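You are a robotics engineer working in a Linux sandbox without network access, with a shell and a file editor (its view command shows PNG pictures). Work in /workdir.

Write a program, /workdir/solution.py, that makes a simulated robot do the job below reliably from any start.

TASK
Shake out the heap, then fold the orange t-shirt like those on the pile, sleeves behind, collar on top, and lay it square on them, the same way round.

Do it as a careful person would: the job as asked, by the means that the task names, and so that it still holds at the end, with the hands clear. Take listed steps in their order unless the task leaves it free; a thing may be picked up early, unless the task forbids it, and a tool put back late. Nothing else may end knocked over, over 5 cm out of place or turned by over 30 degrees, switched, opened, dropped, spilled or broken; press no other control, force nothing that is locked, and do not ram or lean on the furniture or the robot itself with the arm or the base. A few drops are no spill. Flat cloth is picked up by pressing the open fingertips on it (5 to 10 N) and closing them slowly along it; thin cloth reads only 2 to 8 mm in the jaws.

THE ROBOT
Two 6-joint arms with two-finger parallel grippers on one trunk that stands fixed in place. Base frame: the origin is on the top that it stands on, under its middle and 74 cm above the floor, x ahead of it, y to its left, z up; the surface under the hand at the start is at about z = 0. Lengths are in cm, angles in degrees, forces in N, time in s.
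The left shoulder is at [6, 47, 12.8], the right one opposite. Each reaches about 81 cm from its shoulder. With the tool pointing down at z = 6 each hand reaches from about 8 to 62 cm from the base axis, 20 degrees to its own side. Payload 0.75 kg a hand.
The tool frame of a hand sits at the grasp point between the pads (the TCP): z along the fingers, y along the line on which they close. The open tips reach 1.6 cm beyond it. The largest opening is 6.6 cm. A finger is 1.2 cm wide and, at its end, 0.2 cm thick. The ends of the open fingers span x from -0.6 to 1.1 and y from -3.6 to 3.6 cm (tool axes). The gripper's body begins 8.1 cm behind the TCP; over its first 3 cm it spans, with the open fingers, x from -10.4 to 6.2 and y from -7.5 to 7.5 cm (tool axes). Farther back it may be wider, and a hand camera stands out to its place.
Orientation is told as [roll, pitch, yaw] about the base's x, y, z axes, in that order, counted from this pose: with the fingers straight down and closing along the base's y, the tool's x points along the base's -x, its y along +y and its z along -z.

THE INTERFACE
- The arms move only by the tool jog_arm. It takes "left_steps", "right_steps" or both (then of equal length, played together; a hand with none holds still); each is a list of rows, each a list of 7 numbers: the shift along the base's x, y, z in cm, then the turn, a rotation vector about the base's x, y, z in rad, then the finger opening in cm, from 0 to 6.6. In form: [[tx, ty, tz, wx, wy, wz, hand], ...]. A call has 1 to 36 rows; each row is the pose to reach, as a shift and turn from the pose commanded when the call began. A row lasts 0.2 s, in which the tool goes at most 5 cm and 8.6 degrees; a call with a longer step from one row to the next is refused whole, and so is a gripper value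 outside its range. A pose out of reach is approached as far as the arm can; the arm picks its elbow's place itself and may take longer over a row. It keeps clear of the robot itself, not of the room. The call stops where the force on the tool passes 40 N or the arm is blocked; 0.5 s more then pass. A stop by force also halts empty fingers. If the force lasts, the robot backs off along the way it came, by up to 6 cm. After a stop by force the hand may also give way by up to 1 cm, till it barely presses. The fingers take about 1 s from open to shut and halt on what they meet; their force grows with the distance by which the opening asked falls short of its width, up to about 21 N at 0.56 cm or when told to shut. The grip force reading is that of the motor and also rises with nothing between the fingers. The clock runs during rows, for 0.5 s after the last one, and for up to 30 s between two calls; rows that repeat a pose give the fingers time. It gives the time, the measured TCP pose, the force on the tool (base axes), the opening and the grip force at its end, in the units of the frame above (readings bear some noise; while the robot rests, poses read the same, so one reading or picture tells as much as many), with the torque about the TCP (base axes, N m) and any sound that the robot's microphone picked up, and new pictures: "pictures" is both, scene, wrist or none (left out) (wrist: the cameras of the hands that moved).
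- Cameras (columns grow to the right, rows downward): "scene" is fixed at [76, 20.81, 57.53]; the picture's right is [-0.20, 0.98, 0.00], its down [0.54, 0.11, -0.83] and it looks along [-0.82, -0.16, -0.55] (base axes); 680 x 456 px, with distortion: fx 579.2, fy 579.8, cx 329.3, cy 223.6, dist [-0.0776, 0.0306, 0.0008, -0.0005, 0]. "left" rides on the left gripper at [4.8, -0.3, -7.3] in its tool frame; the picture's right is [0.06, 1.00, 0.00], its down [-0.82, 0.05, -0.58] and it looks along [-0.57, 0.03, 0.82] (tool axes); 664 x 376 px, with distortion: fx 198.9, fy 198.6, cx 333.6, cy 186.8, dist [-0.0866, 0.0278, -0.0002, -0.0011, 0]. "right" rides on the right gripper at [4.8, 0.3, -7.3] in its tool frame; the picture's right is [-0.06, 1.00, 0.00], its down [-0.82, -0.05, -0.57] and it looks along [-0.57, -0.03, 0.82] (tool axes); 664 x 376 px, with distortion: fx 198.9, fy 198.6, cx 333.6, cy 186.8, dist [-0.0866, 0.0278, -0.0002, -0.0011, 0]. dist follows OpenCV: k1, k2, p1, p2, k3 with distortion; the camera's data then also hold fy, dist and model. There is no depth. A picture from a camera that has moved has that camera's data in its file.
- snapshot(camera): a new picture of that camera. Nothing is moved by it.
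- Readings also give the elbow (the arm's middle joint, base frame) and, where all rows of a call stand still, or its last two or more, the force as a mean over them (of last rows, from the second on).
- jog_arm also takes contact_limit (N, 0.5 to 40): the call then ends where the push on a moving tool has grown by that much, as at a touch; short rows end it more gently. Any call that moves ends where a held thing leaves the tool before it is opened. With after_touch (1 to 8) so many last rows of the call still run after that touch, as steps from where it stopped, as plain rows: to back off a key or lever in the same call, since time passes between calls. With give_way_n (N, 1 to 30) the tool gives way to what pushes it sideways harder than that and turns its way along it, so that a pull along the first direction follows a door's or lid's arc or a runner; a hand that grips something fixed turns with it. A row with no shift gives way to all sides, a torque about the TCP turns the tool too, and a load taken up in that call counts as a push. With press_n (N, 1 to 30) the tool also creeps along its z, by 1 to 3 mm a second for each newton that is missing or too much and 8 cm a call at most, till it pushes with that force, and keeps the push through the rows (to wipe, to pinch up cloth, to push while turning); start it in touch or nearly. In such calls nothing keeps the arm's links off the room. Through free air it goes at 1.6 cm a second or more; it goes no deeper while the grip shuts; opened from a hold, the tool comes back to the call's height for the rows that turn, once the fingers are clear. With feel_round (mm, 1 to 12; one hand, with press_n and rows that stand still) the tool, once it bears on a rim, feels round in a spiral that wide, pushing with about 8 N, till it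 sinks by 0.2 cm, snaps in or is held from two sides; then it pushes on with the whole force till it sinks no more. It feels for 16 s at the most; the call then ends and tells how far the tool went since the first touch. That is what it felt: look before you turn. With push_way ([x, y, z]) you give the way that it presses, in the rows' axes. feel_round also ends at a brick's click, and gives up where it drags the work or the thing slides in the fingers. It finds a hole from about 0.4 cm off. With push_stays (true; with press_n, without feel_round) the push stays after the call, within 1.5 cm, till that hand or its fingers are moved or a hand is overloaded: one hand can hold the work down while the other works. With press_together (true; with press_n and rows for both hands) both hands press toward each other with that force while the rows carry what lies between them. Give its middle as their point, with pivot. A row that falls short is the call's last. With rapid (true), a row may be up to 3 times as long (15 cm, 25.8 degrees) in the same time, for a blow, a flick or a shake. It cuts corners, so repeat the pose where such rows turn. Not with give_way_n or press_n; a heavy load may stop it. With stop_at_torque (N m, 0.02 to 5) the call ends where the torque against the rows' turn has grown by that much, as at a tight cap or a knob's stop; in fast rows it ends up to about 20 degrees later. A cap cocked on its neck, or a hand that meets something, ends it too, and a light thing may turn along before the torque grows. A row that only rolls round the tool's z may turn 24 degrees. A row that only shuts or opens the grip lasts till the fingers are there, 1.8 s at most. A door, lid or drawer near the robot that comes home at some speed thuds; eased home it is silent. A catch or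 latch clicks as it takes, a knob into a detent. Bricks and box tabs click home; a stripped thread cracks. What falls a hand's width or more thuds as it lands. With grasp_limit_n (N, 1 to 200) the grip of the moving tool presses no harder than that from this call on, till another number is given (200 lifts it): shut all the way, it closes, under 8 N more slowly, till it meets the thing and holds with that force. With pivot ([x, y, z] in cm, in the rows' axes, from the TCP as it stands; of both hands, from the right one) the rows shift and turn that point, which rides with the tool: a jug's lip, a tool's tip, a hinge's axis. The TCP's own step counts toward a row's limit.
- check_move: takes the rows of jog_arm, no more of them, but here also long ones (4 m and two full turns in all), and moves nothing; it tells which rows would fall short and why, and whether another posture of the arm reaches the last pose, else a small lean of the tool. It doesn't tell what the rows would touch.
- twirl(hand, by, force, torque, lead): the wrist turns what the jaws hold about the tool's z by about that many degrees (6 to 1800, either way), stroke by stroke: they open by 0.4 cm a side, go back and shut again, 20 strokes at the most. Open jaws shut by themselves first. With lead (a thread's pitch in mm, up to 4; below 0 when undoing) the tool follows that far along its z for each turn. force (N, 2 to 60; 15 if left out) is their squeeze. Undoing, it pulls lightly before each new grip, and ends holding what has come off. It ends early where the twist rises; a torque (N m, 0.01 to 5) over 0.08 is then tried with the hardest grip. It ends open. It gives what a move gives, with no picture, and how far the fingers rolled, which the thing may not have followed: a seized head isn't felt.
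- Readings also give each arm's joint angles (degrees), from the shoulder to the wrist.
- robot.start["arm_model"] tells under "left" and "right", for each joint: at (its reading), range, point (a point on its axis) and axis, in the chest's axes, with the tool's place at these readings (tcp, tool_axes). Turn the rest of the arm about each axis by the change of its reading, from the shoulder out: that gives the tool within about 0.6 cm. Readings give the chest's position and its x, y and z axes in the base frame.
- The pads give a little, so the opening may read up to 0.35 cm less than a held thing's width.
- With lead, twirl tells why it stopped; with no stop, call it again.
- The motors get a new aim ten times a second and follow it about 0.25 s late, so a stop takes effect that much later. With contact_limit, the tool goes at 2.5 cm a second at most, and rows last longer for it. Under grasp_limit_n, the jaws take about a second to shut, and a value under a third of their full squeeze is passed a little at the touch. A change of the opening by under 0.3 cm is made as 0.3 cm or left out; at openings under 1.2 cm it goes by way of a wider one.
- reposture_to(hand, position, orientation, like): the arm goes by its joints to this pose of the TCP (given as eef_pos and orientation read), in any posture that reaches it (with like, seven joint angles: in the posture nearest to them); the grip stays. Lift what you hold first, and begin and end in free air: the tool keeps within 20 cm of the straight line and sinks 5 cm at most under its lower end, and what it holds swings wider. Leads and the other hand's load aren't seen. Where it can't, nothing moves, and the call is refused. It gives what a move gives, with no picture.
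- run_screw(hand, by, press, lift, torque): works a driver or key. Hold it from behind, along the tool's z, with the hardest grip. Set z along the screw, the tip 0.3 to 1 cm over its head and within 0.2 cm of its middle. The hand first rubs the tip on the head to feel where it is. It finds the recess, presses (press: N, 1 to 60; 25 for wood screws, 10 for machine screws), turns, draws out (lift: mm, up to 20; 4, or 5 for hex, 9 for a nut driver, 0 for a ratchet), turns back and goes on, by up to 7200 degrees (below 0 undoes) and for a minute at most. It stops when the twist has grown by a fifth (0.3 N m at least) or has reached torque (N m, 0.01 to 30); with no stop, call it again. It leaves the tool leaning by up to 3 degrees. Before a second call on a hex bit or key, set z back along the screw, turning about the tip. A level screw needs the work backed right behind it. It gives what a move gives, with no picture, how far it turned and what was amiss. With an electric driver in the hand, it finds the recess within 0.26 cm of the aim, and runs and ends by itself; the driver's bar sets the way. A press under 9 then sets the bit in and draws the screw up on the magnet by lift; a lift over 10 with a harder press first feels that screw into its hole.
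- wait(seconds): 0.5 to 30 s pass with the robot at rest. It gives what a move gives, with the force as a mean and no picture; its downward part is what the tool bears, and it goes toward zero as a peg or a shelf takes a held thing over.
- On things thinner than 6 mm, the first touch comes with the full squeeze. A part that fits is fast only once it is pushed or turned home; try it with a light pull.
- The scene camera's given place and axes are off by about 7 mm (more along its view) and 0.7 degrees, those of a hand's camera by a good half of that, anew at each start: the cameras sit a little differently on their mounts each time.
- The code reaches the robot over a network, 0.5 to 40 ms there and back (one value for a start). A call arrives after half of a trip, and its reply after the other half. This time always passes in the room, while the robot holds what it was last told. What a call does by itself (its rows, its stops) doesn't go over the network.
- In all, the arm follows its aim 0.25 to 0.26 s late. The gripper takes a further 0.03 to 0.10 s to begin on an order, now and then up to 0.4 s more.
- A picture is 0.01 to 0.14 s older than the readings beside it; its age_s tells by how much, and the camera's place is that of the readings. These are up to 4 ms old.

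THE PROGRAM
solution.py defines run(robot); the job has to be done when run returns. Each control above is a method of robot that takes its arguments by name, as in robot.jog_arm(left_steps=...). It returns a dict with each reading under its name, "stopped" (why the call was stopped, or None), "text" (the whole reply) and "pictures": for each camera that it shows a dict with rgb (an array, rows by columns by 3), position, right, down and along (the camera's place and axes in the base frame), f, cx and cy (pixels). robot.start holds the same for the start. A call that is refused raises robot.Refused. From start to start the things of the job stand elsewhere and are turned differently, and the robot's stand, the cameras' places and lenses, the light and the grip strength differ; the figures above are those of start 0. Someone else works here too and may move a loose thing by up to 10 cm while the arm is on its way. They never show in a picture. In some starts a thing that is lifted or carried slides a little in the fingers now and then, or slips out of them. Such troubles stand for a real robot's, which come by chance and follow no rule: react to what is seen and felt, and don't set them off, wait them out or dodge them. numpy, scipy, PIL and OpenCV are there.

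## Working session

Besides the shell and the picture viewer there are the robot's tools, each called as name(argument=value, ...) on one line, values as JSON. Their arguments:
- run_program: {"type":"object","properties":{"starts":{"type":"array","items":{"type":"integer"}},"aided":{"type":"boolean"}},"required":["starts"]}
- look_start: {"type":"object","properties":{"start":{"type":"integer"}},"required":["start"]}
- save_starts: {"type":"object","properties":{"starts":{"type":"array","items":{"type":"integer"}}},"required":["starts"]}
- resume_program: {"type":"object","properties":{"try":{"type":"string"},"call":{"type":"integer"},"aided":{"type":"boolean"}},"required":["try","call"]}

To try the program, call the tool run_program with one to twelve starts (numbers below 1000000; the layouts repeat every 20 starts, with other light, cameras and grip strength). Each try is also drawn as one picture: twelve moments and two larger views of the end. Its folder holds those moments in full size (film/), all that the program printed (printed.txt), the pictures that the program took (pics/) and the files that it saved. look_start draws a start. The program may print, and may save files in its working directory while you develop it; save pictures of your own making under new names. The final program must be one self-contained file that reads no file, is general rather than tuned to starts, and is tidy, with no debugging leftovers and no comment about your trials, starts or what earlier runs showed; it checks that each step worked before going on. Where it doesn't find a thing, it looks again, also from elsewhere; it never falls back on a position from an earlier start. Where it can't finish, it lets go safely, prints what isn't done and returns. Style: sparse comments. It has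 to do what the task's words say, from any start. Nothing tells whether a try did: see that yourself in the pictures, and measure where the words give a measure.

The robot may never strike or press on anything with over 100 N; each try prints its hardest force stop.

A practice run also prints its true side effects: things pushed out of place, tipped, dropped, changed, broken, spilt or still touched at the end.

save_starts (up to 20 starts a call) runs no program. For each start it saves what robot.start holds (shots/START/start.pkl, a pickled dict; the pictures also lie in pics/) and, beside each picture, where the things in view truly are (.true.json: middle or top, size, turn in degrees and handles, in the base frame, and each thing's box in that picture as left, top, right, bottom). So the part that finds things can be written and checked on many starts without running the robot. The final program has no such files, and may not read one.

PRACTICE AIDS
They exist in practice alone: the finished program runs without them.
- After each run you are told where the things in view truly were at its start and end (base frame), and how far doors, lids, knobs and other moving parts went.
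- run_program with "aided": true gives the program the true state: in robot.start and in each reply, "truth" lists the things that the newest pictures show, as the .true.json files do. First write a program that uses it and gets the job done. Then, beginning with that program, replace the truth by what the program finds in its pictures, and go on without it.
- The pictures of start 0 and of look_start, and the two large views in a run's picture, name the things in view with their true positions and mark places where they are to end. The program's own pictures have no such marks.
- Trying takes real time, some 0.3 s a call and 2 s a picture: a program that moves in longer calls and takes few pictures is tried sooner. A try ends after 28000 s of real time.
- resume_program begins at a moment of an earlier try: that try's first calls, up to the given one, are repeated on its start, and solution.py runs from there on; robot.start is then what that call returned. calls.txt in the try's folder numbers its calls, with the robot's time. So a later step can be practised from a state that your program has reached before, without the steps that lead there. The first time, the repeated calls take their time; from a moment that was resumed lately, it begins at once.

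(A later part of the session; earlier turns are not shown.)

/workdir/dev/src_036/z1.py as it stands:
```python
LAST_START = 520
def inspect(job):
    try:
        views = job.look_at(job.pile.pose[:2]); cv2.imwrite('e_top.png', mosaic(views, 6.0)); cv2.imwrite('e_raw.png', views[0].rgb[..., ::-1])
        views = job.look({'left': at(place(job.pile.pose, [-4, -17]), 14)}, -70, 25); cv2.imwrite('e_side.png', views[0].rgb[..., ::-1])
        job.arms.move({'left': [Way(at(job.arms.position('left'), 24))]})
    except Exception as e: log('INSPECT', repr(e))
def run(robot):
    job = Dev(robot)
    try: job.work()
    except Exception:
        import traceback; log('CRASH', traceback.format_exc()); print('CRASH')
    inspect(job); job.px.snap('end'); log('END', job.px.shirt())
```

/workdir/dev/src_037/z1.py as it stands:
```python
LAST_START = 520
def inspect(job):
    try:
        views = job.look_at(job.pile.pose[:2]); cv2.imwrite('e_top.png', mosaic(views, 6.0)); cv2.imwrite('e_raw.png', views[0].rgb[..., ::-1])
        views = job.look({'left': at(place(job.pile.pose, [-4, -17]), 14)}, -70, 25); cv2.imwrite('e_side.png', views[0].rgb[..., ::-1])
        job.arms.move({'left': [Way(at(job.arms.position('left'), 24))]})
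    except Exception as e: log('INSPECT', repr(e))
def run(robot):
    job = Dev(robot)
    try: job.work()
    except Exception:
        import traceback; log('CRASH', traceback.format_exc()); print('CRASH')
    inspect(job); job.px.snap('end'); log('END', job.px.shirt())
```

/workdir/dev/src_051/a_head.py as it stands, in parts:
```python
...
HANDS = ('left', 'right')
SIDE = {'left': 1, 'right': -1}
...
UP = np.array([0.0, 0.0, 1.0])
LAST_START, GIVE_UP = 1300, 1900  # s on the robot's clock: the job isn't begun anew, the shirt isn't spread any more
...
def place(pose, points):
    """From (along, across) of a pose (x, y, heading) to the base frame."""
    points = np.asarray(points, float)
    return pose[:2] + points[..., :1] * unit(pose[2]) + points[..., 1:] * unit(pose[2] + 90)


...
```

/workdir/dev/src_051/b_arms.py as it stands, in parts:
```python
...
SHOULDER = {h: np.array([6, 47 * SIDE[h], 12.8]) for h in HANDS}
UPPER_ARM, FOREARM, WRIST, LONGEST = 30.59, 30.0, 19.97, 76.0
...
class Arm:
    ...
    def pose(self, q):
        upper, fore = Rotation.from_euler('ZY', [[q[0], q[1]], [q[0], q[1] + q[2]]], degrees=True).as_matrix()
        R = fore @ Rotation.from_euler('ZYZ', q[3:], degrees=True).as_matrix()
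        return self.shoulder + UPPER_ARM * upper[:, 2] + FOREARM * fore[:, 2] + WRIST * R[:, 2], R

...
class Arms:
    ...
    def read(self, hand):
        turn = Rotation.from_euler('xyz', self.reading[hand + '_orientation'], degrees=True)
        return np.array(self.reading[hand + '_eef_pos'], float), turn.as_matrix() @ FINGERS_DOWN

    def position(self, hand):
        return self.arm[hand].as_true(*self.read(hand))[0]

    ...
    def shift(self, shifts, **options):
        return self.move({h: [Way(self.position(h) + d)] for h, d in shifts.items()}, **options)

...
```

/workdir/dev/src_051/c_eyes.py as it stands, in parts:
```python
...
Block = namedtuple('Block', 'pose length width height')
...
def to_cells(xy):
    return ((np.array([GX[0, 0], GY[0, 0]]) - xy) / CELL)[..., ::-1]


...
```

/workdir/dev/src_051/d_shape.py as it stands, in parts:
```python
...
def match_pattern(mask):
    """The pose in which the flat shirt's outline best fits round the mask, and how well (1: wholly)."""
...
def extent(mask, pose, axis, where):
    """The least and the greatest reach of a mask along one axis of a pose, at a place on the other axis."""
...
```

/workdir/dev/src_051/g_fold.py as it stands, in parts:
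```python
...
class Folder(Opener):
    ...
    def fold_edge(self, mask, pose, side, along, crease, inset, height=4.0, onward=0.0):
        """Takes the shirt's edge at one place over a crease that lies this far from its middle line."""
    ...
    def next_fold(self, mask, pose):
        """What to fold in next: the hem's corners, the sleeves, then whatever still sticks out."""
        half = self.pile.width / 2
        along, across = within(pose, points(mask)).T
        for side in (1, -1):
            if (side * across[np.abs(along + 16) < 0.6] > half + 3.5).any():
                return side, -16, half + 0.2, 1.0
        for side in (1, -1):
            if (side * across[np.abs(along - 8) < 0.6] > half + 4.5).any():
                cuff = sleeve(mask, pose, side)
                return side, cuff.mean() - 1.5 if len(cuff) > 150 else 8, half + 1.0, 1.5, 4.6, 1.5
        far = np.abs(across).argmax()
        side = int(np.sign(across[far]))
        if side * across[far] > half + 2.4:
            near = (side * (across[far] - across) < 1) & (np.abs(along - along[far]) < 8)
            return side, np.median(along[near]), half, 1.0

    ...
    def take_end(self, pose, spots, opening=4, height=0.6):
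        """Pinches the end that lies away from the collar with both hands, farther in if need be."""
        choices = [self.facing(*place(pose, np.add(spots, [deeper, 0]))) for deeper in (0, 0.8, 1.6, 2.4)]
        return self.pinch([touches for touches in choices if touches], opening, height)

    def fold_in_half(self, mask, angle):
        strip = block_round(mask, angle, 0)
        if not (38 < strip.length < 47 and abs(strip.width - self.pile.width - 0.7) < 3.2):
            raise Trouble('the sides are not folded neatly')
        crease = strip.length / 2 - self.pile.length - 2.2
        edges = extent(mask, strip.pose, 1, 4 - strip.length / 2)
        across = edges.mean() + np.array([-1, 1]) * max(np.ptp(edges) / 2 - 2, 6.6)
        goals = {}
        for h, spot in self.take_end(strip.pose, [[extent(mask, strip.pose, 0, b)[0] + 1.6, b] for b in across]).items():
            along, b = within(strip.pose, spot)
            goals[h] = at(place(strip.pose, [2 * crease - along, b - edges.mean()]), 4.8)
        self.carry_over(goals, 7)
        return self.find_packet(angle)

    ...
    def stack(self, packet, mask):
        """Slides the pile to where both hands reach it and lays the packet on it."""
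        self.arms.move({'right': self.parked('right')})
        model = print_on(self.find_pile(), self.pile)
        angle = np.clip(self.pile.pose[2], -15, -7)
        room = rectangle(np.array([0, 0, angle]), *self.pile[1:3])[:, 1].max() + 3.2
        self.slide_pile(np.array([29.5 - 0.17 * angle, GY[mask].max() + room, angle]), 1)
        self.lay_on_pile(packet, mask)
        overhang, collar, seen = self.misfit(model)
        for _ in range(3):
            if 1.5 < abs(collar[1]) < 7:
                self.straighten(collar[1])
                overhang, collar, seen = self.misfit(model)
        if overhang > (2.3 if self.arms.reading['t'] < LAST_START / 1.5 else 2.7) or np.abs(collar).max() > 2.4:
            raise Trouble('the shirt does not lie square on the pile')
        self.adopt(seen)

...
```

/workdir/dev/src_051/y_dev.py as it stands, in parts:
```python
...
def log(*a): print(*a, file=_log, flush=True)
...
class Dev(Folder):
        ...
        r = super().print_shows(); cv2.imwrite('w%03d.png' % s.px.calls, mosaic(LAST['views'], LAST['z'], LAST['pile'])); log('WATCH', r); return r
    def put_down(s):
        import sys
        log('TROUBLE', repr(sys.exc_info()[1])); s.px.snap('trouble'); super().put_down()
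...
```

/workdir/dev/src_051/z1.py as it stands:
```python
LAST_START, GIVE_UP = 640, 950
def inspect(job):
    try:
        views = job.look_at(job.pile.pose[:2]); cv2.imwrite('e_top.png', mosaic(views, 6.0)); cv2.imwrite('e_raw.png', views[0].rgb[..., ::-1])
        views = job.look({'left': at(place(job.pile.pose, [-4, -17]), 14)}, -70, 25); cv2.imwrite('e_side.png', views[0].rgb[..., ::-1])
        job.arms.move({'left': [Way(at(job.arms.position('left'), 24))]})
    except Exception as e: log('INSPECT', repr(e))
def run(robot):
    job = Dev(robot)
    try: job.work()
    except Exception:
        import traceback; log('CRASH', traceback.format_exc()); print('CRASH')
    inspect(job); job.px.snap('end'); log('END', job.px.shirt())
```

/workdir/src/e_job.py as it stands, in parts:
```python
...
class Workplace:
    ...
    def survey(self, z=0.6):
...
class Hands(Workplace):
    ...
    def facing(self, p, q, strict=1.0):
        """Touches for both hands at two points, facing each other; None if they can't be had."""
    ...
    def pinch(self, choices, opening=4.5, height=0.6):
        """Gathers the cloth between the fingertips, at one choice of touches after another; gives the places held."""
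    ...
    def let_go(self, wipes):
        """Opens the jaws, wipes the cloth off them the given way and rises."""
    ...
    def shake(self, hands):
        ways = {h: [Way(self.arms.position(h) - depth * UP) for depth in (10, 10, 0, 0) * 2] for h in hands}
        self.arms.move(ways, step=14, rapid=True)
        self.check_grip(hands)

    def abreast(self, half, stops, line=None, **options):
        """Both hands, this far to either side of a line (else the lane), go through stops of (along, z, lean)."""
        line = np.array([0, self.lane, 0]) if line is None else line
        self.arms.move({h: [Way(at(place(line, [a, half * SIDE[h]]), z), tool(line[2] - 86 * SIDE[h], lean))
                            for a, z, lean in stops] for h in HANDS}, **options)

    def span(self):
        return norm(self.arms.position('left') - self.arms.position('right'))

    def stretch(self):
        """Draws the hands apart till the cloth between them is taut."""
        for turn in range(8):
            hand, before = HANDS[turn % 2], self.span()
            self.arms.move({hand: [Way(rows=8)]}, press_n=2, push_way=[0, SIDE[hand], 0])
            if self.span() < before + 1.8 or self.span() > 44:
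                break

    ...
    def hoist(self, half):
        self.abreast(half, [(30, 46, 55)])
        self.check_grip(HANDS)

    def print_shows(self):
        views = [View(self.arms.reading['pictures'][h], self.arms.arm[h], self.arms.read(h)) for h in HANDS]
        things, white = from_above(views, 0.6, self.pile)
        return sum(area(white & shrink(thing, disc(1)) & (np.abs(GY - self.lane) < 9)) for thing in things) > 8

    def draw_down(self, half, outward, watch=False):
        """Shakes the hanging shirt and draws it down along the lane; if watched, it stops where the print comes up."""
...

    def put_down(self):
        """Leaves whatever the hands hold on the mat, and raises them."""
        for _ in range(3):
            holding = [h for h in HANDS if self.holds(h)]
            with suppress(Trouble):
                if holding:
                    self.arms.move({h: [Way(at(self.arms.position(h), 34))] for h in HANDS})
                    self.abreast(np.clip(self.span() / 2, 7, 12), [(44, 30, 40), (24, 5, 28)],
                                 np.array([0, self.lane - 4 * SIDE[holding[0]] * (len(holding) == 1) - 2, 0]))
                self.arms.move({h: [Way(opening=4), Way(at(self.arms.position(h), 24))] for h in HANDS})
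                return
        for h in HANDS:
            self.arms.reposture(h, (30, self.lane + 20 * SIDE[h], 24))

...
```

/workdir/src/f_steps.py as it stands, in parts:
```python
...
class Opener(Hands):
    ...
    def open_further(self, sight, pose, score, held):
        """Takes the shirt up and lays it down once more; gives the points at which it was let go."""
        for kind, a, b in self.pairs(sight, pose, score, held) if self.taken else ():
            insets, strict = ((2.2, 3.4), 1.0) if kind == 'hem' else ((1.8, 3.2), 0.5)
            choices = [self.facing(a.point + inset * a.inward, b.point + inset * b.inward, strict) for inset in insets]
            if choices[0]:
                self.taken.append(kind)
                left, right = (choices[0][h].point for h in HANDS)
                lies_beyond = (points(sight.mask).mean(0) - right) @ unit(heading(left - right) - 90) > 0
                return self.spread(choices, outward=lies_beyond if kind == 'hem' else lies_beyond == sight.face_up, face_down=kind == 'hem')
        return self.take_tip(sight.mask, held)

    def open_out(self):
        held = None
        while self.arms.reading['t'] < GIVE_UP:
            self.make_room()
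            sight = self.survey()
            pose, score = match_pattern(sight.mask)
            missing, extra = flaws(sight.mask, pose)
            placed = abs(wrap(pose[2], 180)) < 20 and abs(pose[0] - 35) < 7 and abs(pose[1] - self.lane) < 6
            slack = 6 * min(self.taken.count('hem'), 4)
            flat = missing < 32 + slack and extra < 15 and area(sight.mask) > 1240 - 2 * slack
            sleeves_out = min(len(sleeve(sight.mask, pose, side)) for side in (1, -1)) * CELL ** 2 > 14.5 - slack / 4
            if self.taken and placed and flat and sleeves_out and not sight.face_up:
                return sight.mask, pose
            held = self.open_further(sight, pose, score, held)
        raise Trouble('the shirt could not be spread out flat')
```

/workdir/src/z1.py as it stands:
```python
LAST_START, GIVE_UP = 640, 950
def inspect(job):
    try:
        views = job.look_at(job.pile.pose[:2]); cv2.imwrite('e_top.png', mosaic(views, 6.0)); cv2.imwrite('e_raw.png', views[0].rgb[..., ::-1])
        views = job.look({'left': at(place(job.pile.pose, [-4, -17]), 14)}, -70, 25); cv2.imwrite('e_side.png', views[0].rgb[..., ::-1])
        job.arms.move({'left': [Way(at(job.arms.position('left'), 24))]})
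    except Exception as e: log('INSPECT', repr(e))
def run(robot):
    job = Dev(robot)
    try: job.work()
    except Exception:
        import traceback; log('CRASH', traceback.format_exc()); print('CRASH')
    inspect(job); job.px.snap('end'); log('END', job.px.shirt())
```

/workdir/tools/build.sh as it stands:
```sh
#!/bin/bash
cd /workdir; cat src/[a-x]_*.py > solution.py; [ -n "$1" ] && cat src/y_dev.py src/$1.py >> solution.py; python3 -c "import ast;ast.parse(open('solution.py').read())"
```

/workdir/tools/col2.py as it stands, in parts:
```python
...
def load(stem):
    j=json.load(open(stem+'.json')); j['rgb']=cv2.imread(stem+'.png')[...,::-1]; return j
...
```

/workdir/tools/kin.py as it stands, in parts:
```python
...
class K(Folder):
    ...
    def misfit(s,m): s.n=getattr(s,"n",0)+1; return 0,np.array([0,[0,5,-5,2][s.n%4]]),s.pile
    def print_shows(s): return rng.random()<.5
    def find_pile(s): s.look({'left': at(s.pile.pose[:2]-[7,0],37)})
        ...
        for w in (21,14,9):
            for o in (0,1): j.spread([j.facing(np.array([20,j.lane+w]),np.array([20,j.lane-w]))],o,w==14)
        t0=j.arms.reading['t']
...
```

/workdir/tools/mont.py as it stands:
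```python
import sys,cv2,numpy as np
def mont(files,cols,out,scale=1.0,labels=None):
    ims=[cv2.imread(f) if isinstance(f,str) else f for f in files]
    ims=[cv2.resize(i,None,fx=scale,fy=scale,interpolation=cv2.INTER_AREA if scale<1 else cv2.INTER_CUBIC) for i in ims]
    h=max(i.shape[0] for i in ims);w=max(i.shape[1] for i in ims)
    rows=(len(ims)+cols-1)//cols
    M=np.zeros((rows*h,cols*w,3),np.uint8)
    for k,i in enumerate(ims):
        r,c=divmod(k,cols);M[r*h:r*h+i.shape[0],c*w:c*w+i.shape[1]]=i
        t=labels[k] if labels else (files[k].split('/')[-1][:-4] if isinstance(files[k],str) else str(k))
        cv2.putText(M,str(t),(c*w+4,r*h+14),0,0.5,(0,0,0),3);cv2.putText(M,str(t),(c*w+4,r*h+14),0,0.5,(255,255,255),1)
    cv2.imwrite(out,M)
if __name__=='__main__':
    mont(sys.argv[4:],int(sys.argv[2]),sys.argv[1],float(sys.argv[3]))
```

```bash
cd /workdir && grep "SURVEY\|STEP\|FOLD" runs/058_start70/log.txt | cut -c1-200; cat > tools/all.py <<'E'
exec(open('/workdir/tools/data.py').read())
ims=[];n=[]
for r in sys.argv[1:]:
  for d in sorted(glob.glob('runs/%s*'%r)):
    for f in sorted(glob.glob(d+'/o*.png')):
        im=cv2.imread(f); D=pickle.load(open(f[:-3]+'pkl','rb')); y0=int(to_cells(np.array([0,D['lane']]))[0]); c=lambda p: tuple(int(v) for v in np.round(to_cells(np.array(p[:2],float))))
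        for m in D['marks']: cv2.line(im,c(m[1]-2*m[2]),c(m[1]+2*m[2]),(255,255,255) if m[0]=='left' else (255,255,0),1)
        if D['truth']:
            for p in D['truth']['own_corners'][:2]: cv2.circle(im,c(p),2,(0,0,0),-1)
        ims.append(im[40:325,y0-125:y0+125]); n.append('%s %s z%s'%(d[5:8]+d[14:],f[-7:-4],D['truth'] and D['truth']['top_z']))
mont(ims,int(os.environ.get('C',7)),'v/a.png',float(os.environ.get('Z',1)),n)
E
python3 tools/all.py 058
```

```text
SURVEY o006 area 1355 up 1 score 0.77 [32.1 -4.7 -0.3] flaws 15 0 (0.93, 2.1)
STEP 3 hem
SURVEY o019 area 1375 up 0 score 0.75 [  35.7   -4.9 -179.1] flaws 21 0 (0.95, 2.7)
FOLD [  1.  -16.    9.4   1. ]
SURVEY o027 area 1142 up 0 [ 36.7  -5.6 -14.9] [42.7 40.9] fill 0.65 (0.79, 4.4)
FOLD [ -1.  -16.    9.4   1. ]
SURVEY o035 area 944 up 0 [37.3 -2.5 42.2] [40.7 35.8] fill 0.65 (0.67, 4.6)
FOLD [ 1.   2.7 10.2  1.5  4.6  1.5]
SURVEY o043 area 825 up 0 [38.4  1.1 -2.9] [40.7 31.9] fill 0.63 (0.58, 4.8)
FOLD [-1.   2.4 10.2  1.5  4.6  1.5]
SURVEY o051 area 652 up 0 [38.2 -4.4  3.5] [42.  18.1] fill 0.86 (0.46, 4.8)
SURVEY o060 area 395 up 0 [29.4 -4.9  4.1] [24.  18.4] fill 0.89 (0.28, 6.4)
```

View /workdir/v/a.png

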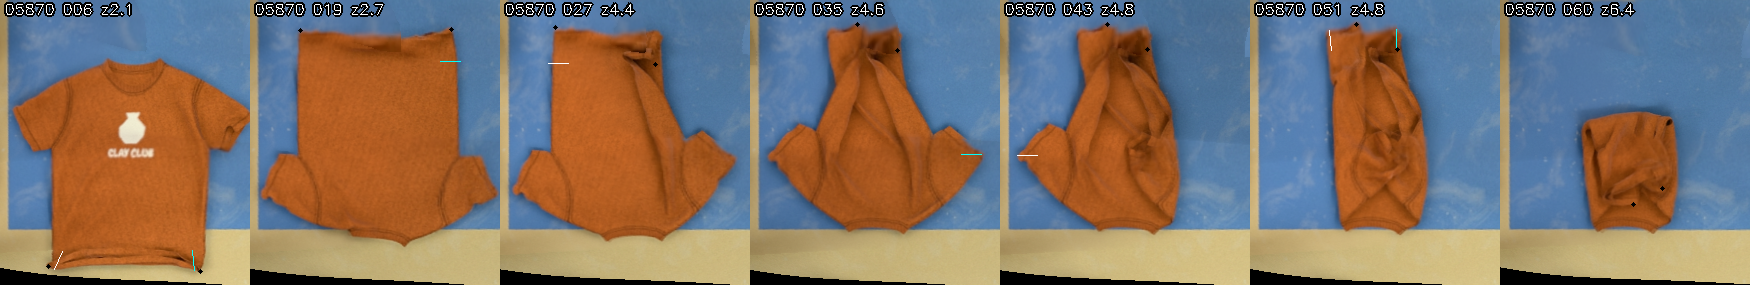

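```bash
cd /workdir && sed -n '1,3p;58,66p' runs/058_start70/calls.txt | cut -c1-200; wc -l runs/058_start70/calls.txt; grep -n "^#1[6-9]\|^#2[0-7]" runs/058_start70/log.txt | cut -c1-200
```

```text
1 0.0 s snapshot
2 1.4 s jog_arm
3 3.4 s jog_arm
58 160.1 s jog_arm
59 162.6 s jog_arm
60 165.7 s jog_arm
61 167.8 s jog_arm
62 171.3 s jog_arm
63 172.2 s jog_arm
64 176.5 s jog_arm
65 177.4 s jog_arm
66 180.0 s jog_arm
102 runs/058_start70/calls.txt
17:#16 [draw_down] t=160.1 r=208 n=28 l [53.5 10.4  1.9] [  1 -14 -87] F[-9  5  2] w0.49 | r [ 53.6 -17.7   2. ] [ -1 -14  90] F[-7 -4  1] w0.46
18:#17 [let_go] t=162.6 r=221 n=10 l [58.5 10.9 12.2] [ 12 -20 -87] F[11 -7  1] w3.0 | r [ 58.8 -18.4  11.9] [ -5 -13  88] F[ 0  0 -3] w2.94
20:#18 [look] t=165.7 r=226 n=12 l [41.3 10.1 24.6] [ 2 -6  0] F[ 1 -2 -2] w6.55 | r [ 46.2 -17.5  24.3] [-4 -1  3] F[ 0 -1 -3] w6.55
21:#19 [look] t=167.8 r=230 n=7 l [25.3 10.2 32.9] [ 1 -4  2] F[ 1 -2  0] w6.55 | r [ 18.  -17.6  32.2] [ 0 -3  2] F[2 6 3] w6.55
24:#20 [set_down] t=171.3 r=234 n=12 l [28.2 32.9 28.8] [  2   0 -19] F[ 4 -2  4] w6.55 | r [ 51.5 -19.1   5.2] [-2  0  3] F[1 1 2] w4.16
25:#21 [set_down] t=172.2 r=236 n=2 r [ 51.8 -18.8   1.8] [-2  0  4] F[0 0 3] w4.14
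26:#22 [pinch] t=176.5 r=254 n=9 r [ 51.6 -18.    1.7] [-1 -1  4] F[2 2 8] w0.36
27:#23 [pinch] t=177.4 r=260 n=2 r [ 51.3 -18.8   2.5] [-2  1  4] F[ 0  0 -3] w0.36
28:#24 [carry_over] t=180.0 r=271 n=10 r [52.  -9.1  5.7] [ 4 -2  3] F[2 1 2] w0.34
29:#25 [let_go] t=182.6 r=282 n=10 r [52.1 -5.6 15.3] [ 17 -15   0] F[11 10  3] w2.98
30:#26 [look] t=185.0 r=291 n=9 l [25.2 10.7 32.2] [ 2 -3  1] F[-4  8 -7] w6.55 | r [ 18.2 -17.7  32.3] [-1 -3  3] F[ 1  2 -1] w6.59
31:#27 [look] t=187.1 r=295 n=7 l [40.8 10.4 24.1] [-2 -5  0] F[-7  8 -4] w6.55 | r [ 46.1 -18.1  23.9] [ 0 -1  2] F[-8 -7 -5] w6.59
```

```bash
cd /workdir && cat > src/z4.py <<'E'
def restore(job, run, survey, pile=None):
    d = '/workdir/runs/' + run; D = pickle.load(open(f'{d}/{survey}.pkl', 'rb'))
    l = [l for l in open(d + '/log.txt') if l.startswith('PLACES')][0]
    g = [np.array(x.split(), float) for x in re.findall(r'\[([^\]]*)\]', l)[:3]]
    job.mat, job.lane = D['mat'], D['lane']; job.arms.arm['left'].offsets, job.arms.arm['right'].offsets = g[1:3]
    job.pile = Block(*D['pile'])
    return D
def variant():
    L = open('/tmp/v.txt').read().strip().split('\n'); open('/tmp/v.txt', 'w').write('\n'.join(L[1:] or L)); log('VARIANT', L[0]); return eval(L[0])
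def run(robot):
    V = variant(); job = Dev(robot); D = restore(job, '051_start70', 'o046')
    mask = job.survey().mask; pose = match_pattern(mask)[0]
    for side in (1, -1):
        job.fold_edge(mask, pose, side, V['along'], job.pile.width / 2 + V.get('crease', .2), V.get('inset', 1.0), V.get('height', 4.0), V.get('onward', 0)); mask = job.survey(1.0).mask
E
cat > /tmp/v.txt <<'E'
dict(along=-18.5)
dict(along=-18.5,onward=1.5,crease=.6)
dict(along=-20,onward=1,crease=.6,height=3.2)
E
tools/build.sh z4
```

```text
(no output)
```

resume_program(try="058_start70", call=59, aided=true)

```text
start 70: the program ran to its end; ended at 205 s after 18 calls; force stops 0; side effects: none; picture: runs/059_start70/film.png
truly, at the start (base frame, cm): orange t-shirt middle [29.2, -4.2, 3.2], its own corners (two of the hem, then the upper outer ends) [[28.3, -7.5, 0.1], [27.0, -1.7, 0.2], [27.1, 7.8, 0.1], [34.4, -8.8, 0.1]], the middle of its top edge [28.2, -2.5, 5.5], 19% lying open; trailer nozzle middle [35.0, -38.8, 1.7], turned -90.0 degrees; trailer lid middle [40.8, -38.8, 1.3], turned -90.0 degrees; nozzle cap middle [30.2, -38.8, 1.0], turned -90.0 degrees; slip trailer bottle middle [48.5, -38.8, 4.2], turned -90.0 degrees; folded orange t-shirt middle [34.6, 35.4, 3.1], turned -83.0 degrees; folded orange t-shirt middle [34.8, 35.0, 1.0], turned -86.0 degrees; purple towel middle [40.4, -55.8, 2.4], its own corners [[32.3, -57.5, 0.7], [42.9, -48.2, 0.8], [54.0, -58.1, 0.7], [34.3, -66.0, 1.0]], 30% lying open; teal tray middle [42.0, -56.5, 2.0], turned 0.0 degrees
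truly, at the end (base frame, cm): orange t-shirt middle [38.7, -3.7, 0.8], its own corners (two of the hem, then the upper outer ends) [[60.3, 1.5, 2.7], [58.2, -3.5, 3.7], [31.3, -26.3, 0.8], [31.7, 17.6, 1.4]], the middle of its top edge [18.6, -3.9, 0.2], 70% lying open; nozzle cap middle [30.2, -38.8, 1.0], turned -90.0 degrees; folded orange t-shirt middle [34.6, 35.4, 3.1], turned -83.0 degrees; trailer nozzle middle [35.0, -38.8, 1.7], turned -90.0 degrees; folded orange t-shirt middle [34.8, 35.0, 1.0], turned -86.0 degrees; trailer lid middle [40.8, -38.8, 1.3], turned -90.0 degrees
```

resume_program(try="058_start70", call=59, aided=true)

```text
start 70: the program ran to its end; ended at 206 s after 18 calls; force stops 0; side effects: none; picture: runs/060_start70/film.png
truly, at the start (base frame, cm): orange t-shirt middle [29.2, -4.2, 3.2], its own corners (two of the hem, then the upper outer ends) [[28.3, -7.5, 0.1], [27.0, -1.7, 0.2], [27.1, 7.8, 0.1], [34.4, -8.8, 0.1]], the middle of its top edge [28.2, -2.5, 5.5], 19% lying open; trailer nozzle middle [35.0, -38.8, 1.7], turned -90.0 degrees; trailer lid middle [40.8, -38.8, 1.3], turned -90.0 degrees; nozzle cap middle [30.2, -38.8, 1.0], turned -90.0 degrees; slip trailer bottle middle [48.5, -38.8, 4.2], turned -90.0 degrees; folded orange t-shirt middle [34.6, 35.4, 3.1], turned -83.0 degrees; folded orange t-shirt middle [34.8, 35.0, 1.0], turned -86.0 degrees; purple towel middle [40.4, -55.8, 2.4], its own corners [[32.3, -57.5, 0.7], [42.9, -48.2, 0.8], [54.0, -58.1, 0.7], [34.3, -66.0, 1.0]], 30% lying open; teal tray middle [42.0, -56.5, 2.0], turned 0.0 degrees
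truly, at the end (base frame, cm): orange t-shirt middle [37.2, -4.0, 0.8], its own corners (two of the hem, then the upper outer ends) [[58.1, -0.8, 3.2], [56.6, -8.5, 4.6], [28.5, -27.4, 0.9], [28.8, 18.2, 1.3]], the middle of its top edge [17.4, -4.2, 0.2], 75% lying open; nozzle cap middle [30.2, -38.8, 1.0], turned -90.0 degrees; folded orange t-shirt middle [34.6, 35.4, 3.1], turned -83.0 degrees; trailer nozzle middle [35.0, -38.8, 1.7], turned -90.0 degrees; folded orange t-shirt middle [34.8, 35.0, 1.0], turned -86.0 degrees; trailer lid middle [40.8, -38.8, 1.3], turned -90.0 degrees
```

resume_program(try="058_start70", call=59, aided=true)

```text
start 70: the program ran to its end; ended at 211 s after 18 calls; force stops 0; side effects: none; picture: runs/061_start70/film.png
truly, at the start (base frame, cm): orange t-shirt middle [29.2, -4.2, 3.2], its own corners (two of the hem, then the upper outer ends) [[28.3, -7.5, 0.1], [27.0, -1.7, 0.2], [27.1, 7.8, 0.1], [34.4, -8.8, 0.1]], the middle of its top edge [28.2, -2.5, 5.5], 19% lying open; trailer nozzle middle [35.0, -38.8, 1.7], turned -90.0 degrees; trailer lid middle [40.8, -38.8, 1.3], turned -90.0 degrees; nozzle cap middle [30.2, -38.8, 1.0], turned -90.0 degrees; slip trailer bottle middle [48.5, -38.8, 4.2], turned -90.0 degrees; folded orange t-shirt middle [34.6, 35.4, 3.1], turned -83.0 degrees; folded orange t-shirt middle [34.8, 35.0, 1.0], turned -86.0 degrees; purple towel middle [40.4, -55.8, 2.4], its own corners [[32.3, -57.5, 0.7], [42.9, -48.2, 0.8], [54.0, -58.1, 0.7], [34.3, -66.0, 1.0]], 30% lying open; teal tray middle [42.0, -56.5, 2.0], turned 0.0 degrees
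truly, at the end (base frame, cm): orange t-shirt middle [37.2, -4.5, 0.7], its own corners (two of the hem, then the upper outer ends) [[59.4, 0.6, 1.6], [58.5, -10.2, 1.8], [27.2, -27.8, 0.8], [29.0, 18.1, 1.3]], the middle of its top edge [17.2, -4.1, 0.2], 80% lying open; nozzle cap middle [30.2, -38.8, 1.0], turned -90.0 degrees; folded orange t-shirt middle [34.6, 35.4, 3.1], turned -83.0 degrees; trailer nozzle middle [35.0, -38.8, 1.7], turned -90.0 degrees; folded orange t-shirt middle [34.8, 35.0, 1.0], turned -86.0 degrees; trailer lid middle [40.8, -38.8, 1.3], turned -90.0 degrees
```

```bash
cd /workdir; C=3 Z=1.5 python3 tools/all.py 059 060 061
```

```text
(no output)
```

View /workdir/v/a.png

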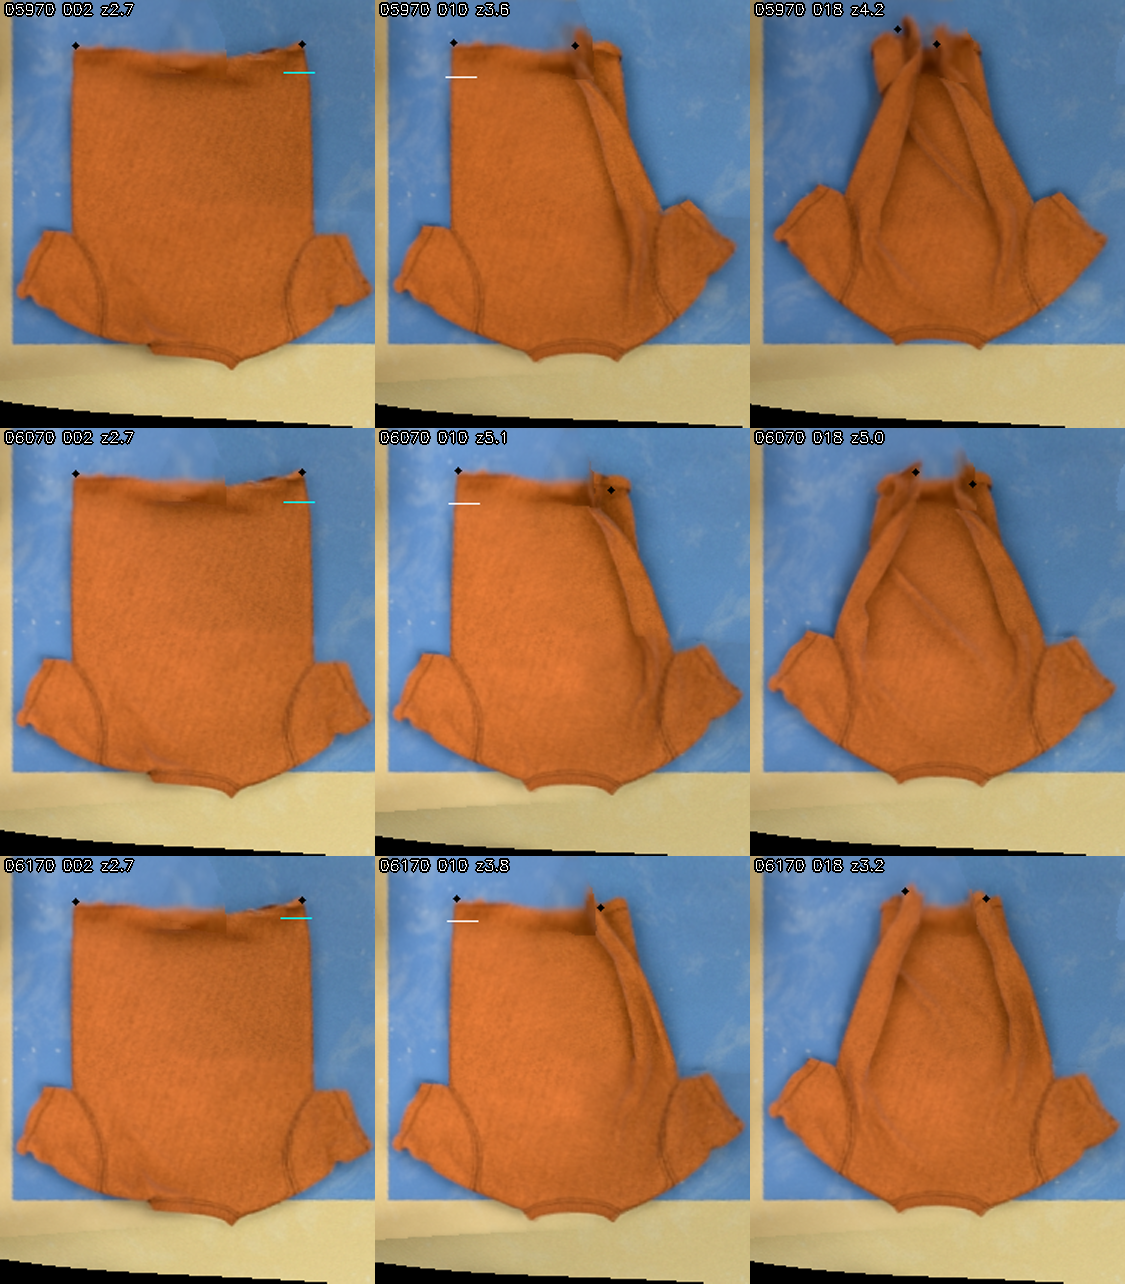

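```bash
cd /workdir && python3 - <<'E'
def sub(p,a,b):
    s=open(p).read(); assert s.count(a)==1,(p,a,s.count(a)); open(p,'w').write(s.replace(a,b))
e,f,g='src/e_job.py','src/f_steps.py','src/g_fold.py'
s=open(e).read()
i,j=s.index('    def print_shows(self):'),s.index('    def put_down(self):')
s=s[:i]+'''    def draw_down(self, half, outward):
        """Draws the hanging shirt down along the lane; gives the sign of the way it went."""
        start, end, top = (62, 20, 38) if half > 16.2 else (8.5, 54.5, 43) if outward else (62, 14, 43)
        reach, way = LONGEST - np.clip(13.5 - half, 0, 3), np.sign(end - start)
        start = min(start, 6 + np.sqrt(reach ** 2 - (47 + abs(self.lane) - half) ** 2 - (44 - SHOULDER['left'][2]) ** 2))
        stops = [(30, 50, 55), (start + 7 * way, 49, 55)] + [(start, 45.5, 55)] * 3
        self.abreast(half, stops + [(start, top, 50), (end - 5 * way, 4.5, 16), (end, 2.4, 16)])
        return way

    def spread(self, choices, outward, wipe):
        """Lifts the shirt by two points, draws it taut, shakes it and lays it along the lane, to the robot or outward."""
        self.pinch(choices)
        half = self.span() / 2 - 0.3
        self.arms.shift({h: 9 * UP for h in HANDS})
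        self.hoist(half)
        self.stretch()
        half = self.span() / 2 - 0.3
        self.hoist(half)
        self.shake(HANDS)
        way = self.draw_down(half, outward)
        held = np.array([self.arms.position(h)[:2] for h in HANDS])
        self.let_go({h: np.array([wipe * way, 0.8 * SIDE[h]]) for h in HANDS})
        return held

'''+s[j:]
open(e,'w').write(s)
sub(f,"""                return self.spread(choices, outward=lies_beyond if kind == 'hem' else lies_beyond == sight.face_up, face_down=kind == 'hem')
""","""                turn_over = sight.face_up or kind == 'hem'  # a hem that is drawn back the way it came rolls under
                return self.spread(choices, lies_beyond == turn_over, 4.5 if kind == 'hem' else 2.5)
""")
sub(f,"slack = 6 * min(self.taken.count('hem'), 4)","slack = 5 * min(self.taken.count('hem'), 5)")
sub(g,"""            if (side * across[np.abs(along + 16) < 0.6] > half + 3.5).any():
                return side, -16, half + 0.2, 1.0
""","""            outside = along[side * across > half + 3.5]
            if (np.abs(outside + 16) < 0.6).any():
                if abs(pose[2]) < 90:
                    return side, -16, half + 0.2, 1.0
                return side, np.clip(outside.min() + 2, -20, -16), half + 0.6, 1.0, 3.2, 1.0
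""")
sub(g,"""        choices = [self.facing(*place(pose, np.add(spots, [deeper, 0]))) for deeper in (0, 0.8, 1.6, 2.4)]
""","""        inward = np.array([[1, 0.8], [1, -0.8]])
        choices = [self.facing(*place(pose, spots + deeper * inward)) for deeper in (0, 0.8, 1.6, 2.4)]
""")
sub(g,"""        edges = extent(mask, strip.pose, 1, 4 - strip.length / 2)
        across = edges.mean() + np.array([-1, 1]) * max(np.ptp(edges) / 2 - 2, 6.6)
""","""        edges = extent(mask, strip.pose, 1, 4 - strip.length / 2)
        across = edges.mean() + np.array([-1, 1]) * max(np.ptp(edges) / 2 - 2, 5.8)
""")
sub(g,"overhang > (2.3 if self.arms.reading['t'] < LAST_START / 1.5 else 2.7)","overhang > (2.55 if self.arms.reading['t'] < LAST_START / 1.5 else 2.8)")
d='src/y_dev.py'; s=open(d).read()
i,j=s.index('    def print_shows(s):'),s.index('    def put_down(s):')
open(d,'w').write(s[:i]+s[j:])
sub('tools/kin.py',"o,w==14)","o,4.5 if w==14 else 2.5)")
E
tools/build.sh z1; python3 tools/kin.py; cat tools/laid.py; python3 tools/laid.py 051 | cut -c1-200
```

```text
(32, -7.5) (25.5, 26.5, 12) 0 t 218 []
(32, -7.5) (25.5, 26.5, 12) 180 t 174 []
(42, 2.5) (32.6, 45.7, 11) 0 t 209 []
(42, 2.5) (32.6, 45.7, 11) 180 t 177 []
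(42, -7.5) (31.8, 26.6, 22) 0 t 198 []
(42, -7.5) (31.8, 26.6, 22) 180 t 153 []
(42, -7.5) (35.4, 35, -20) 0 t 200 []
(42, -7.5) (35.4, 35, -20) 180 t 167 []
(42, 2.5) (31.5, 34.9, 22) 0 t 196 []
(42, 2.5) (31.5, 34.9, 22) 180 t 165 []
# usage: laid.py RUN : true corners of the laid shirt in the true pile's frame
exec(open('/workdir/tools/data.py').read())
np.set_printoptions(precision=1,suppress=True,linewidth=200)
for d in sorted(glob.glob('/workdir/runs/%s_*'%sys.argv[1]),key=lambda s:int(s.split('start')[1])):
    P=None; pk=None
    for l in open(d+'/log.txt'):
        if l.startswith('PILE') and 'true (' in l:
            c,y=eval(l.split('true ')[1]); P=np.r_[c[:2],y]
        if l.startswith('SURVEY') and 'fill' in l: pk=l.split('] [')[1].split(']')[0]
        if l.startswith('LAID') and "{'name" in l:
            T=eval(l[l.index("{'name"):])
            q=within(P,np.array(T['corners'])[:,:2]); q=q[np.argsort(np.arctan2(q[:,1],q[:,0]))]
            print(d.split('start')[1].rjust(3),'packet',pk,'hd',P[2],'c',within(P,T['centre'][:2]),'neck',within(P,T['neck'][:2]),T['neck'][2],'corn',*q,'top',T['top_z'], l[5:l.index("{'name")][:60] if len(sys.argv)>2 else '')
 63 packet 23.3 18.4 hd -7.0 c [-1.3 -1.3] neck [12.3 -1.1] 3.8 corn [-11.6  -9.2] [  9.9 -10.5] [9.9 9.5] [-10.5   7.1] top 8.3 
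 63 packet 23.3 18.4 hd -7.0 c [-1.1 -0.6] neck [12.4  0.8] 4.0 corn [-10.9  -8.9] [ 9.9 -9.9] [ 9.4 11.3] [-10.7   7.2] top 8.9 
 64 packet 23.4 17.6 hd -7.0 c [-1.7 -0.9] neck [10.5 -1.9] 4.3 corn [-12.4 -10. ] [ 10.1 -10.9] [9.8 8.4] [-11.2   7.4] top 7.5 
 64 packet 23.4 17.6 hd -7.0 c [-1.7 -0.4] neck [10.7 -0.2] 4.3 corn [-11.6 -10.4] [10.1 -9.8] [ 9.2 10.4] [-11.4   7.5] top 7.4 
 65 packet 23.  17.4 hd -7.0 c [-1.7 -0.5] neck [11.5 -1.5] 4.1 corn [-11.4  -9.1] [11.1 -8.2] [11.3  6.6] [-11.3   8.1] top 8.2 
 65 packet 23.  17.4 hd -7.0 c [-1.5 -0.2] neck [11.5 -0.5] 4.1 corn [-10.8  -9.1] [10.9 -7.9] [11.2  7.5] [-11.4   8.1] top 8.2 
 66 packet 24.  20.2 hd -8.0 c [-3.6  0.8] neck [10.   3.5] 4.3 corn [-12.9  -9.9] [ 8.5 -6. ] [10.5  9.2] [-12.6   9.1] top 7.8 
 66 packet 24.  20.2 hd -8.0 c [-3.4  0.4] neck [10.4  2.1] 4.3 corn [-12.9 -10. ] [ 8.7 -7.7] [11.4  7.6] [-12.1   9.2] top 7.9 
 66 packet 24.  20.2 hd -8.0 c [-3.3  0.1] neck [10.7  0.8] 4.3 corn [-12.9 -10. ] [10.  -7.3] [10.3  7.9] [-11.7   9.3] top 8.1 
 67 packet 23.3 18.4 hd -1.0 c [-1.6 -0.8] neck [11.6 -1.9] 4.4 corn [-12.4  -8.4] [  8.7 -11. ] [10.9  7.9] [-10.6   8.4] top 8.0 
 67 packet 23.3 18.4 hd -1.0 c [-1.4 -0.2] neck [11.6 -0.1] 4.4 corn [-11.6  -8.3] [  8.1 -11.5] [10.4  9.8] [-10.7   8.4] top 8.4 
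 68 packet 21.1 18.6 hd -9.0 c [-2.4  0.2] neck [9.1 2.8] 4.3 corn [-11.2  -9.9] [ 9.2 -8.3] [9.3 8.4] [-11.2  10.2] top 8.0 
 68 packet 21.1 18.6 hd -9.0 c [-2.1 -0.2] neck [10.   1.1] 4.3 corn [-11.2 -10.1] [ 9.  -9.4] [10.5  6.7] [-10.8   9.9] top 8.0 
 70 packet 21.8 17.8 hd -10.0 c [-2.4 -1.3] neck [ 9.4 -1.3] 4.3 corn [-11.4 -10. ] [ 9.6 -8.2] [8.9 7.5] [-10.6   7. ] top 8.0 
 70 packet 21.8 17.8 hd -10.0 c [-2.3 -0.9] neck [9.6 0.2] 4.3 corn [-11.3  -9.8] [ 9.3 -7.8] [8.3 9.1] [-10.8   7.5] top 8.1 
 71 packet 23.5 18.1 hd -7.0 c [-1.4 -0.4] neck [12.1 -0.6] 4.0 corn [-11.3 -10. ] [12.9 -5.6] [10.2 10. ] [-10.7   8.8] top 7.9 
 72 packet 22.6 18.4 hd -6.0 c [-0.6 -0.4] neck [12.5 -0.5] 3.3 corn [-10.1  -8.1] [10.1 -9.8] [10.5 10.1] [-10.6   8.9] top 8.4 
 76 packet 22.6 20.4 hd -9.0 c [-0.8  0.8] neck [12.9 -1. ] 2.6 corn [-10.5  -9.1] [14.  -6.2] [10.6  9.4] [-10.3   9.9] top 7.9 
 77 packet 24.  19.5 hd -8.0 c [-1.6 -1.2] neck [11.5 -3.7] 4.2 corn [-11.5 -10.9] [ 10.6 -10.5] [10.9  7.2] [-11.4   7.9] top 8.1 
 77 packet 24.  19.5 hd -8.0 c [-1.5 -0.6] neck [11.6 -0.9] 4.1 corn [-11.8  -9.9] [11.1 -8.7] [10.1 10. ] [-11.5   7.9] top 8.1 
 78 packet 23.4 17.8 hd -17.0 c [-1.4  0.8] neck [11.9  2.1] 3.9 corn [-10.8  -8.3] [11.  -6.5] [ 9.7 10.8] [-12.3   9. ] top 8.0 
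 78 packet 23.4 17.8 hd -17.0 c [-1.2  0.6] neck [12.1  1.2] 3.9 corn [-10.8  -8.4] [11.6 -6.6] [ 9.6 10.8] [-11.8   8.9] top 8.1 
```

```bash
cd /workdir && sed -i 's/^LAST_START, GIVE_UP = 640, 950/LAST_START, GIVE_UP = 700, 1000/' src/z1.py && tools/build.sh z1 && mkdir -p dev/src_062 && cp src/*.py dev/src_062/
```

```text
(no output)
```

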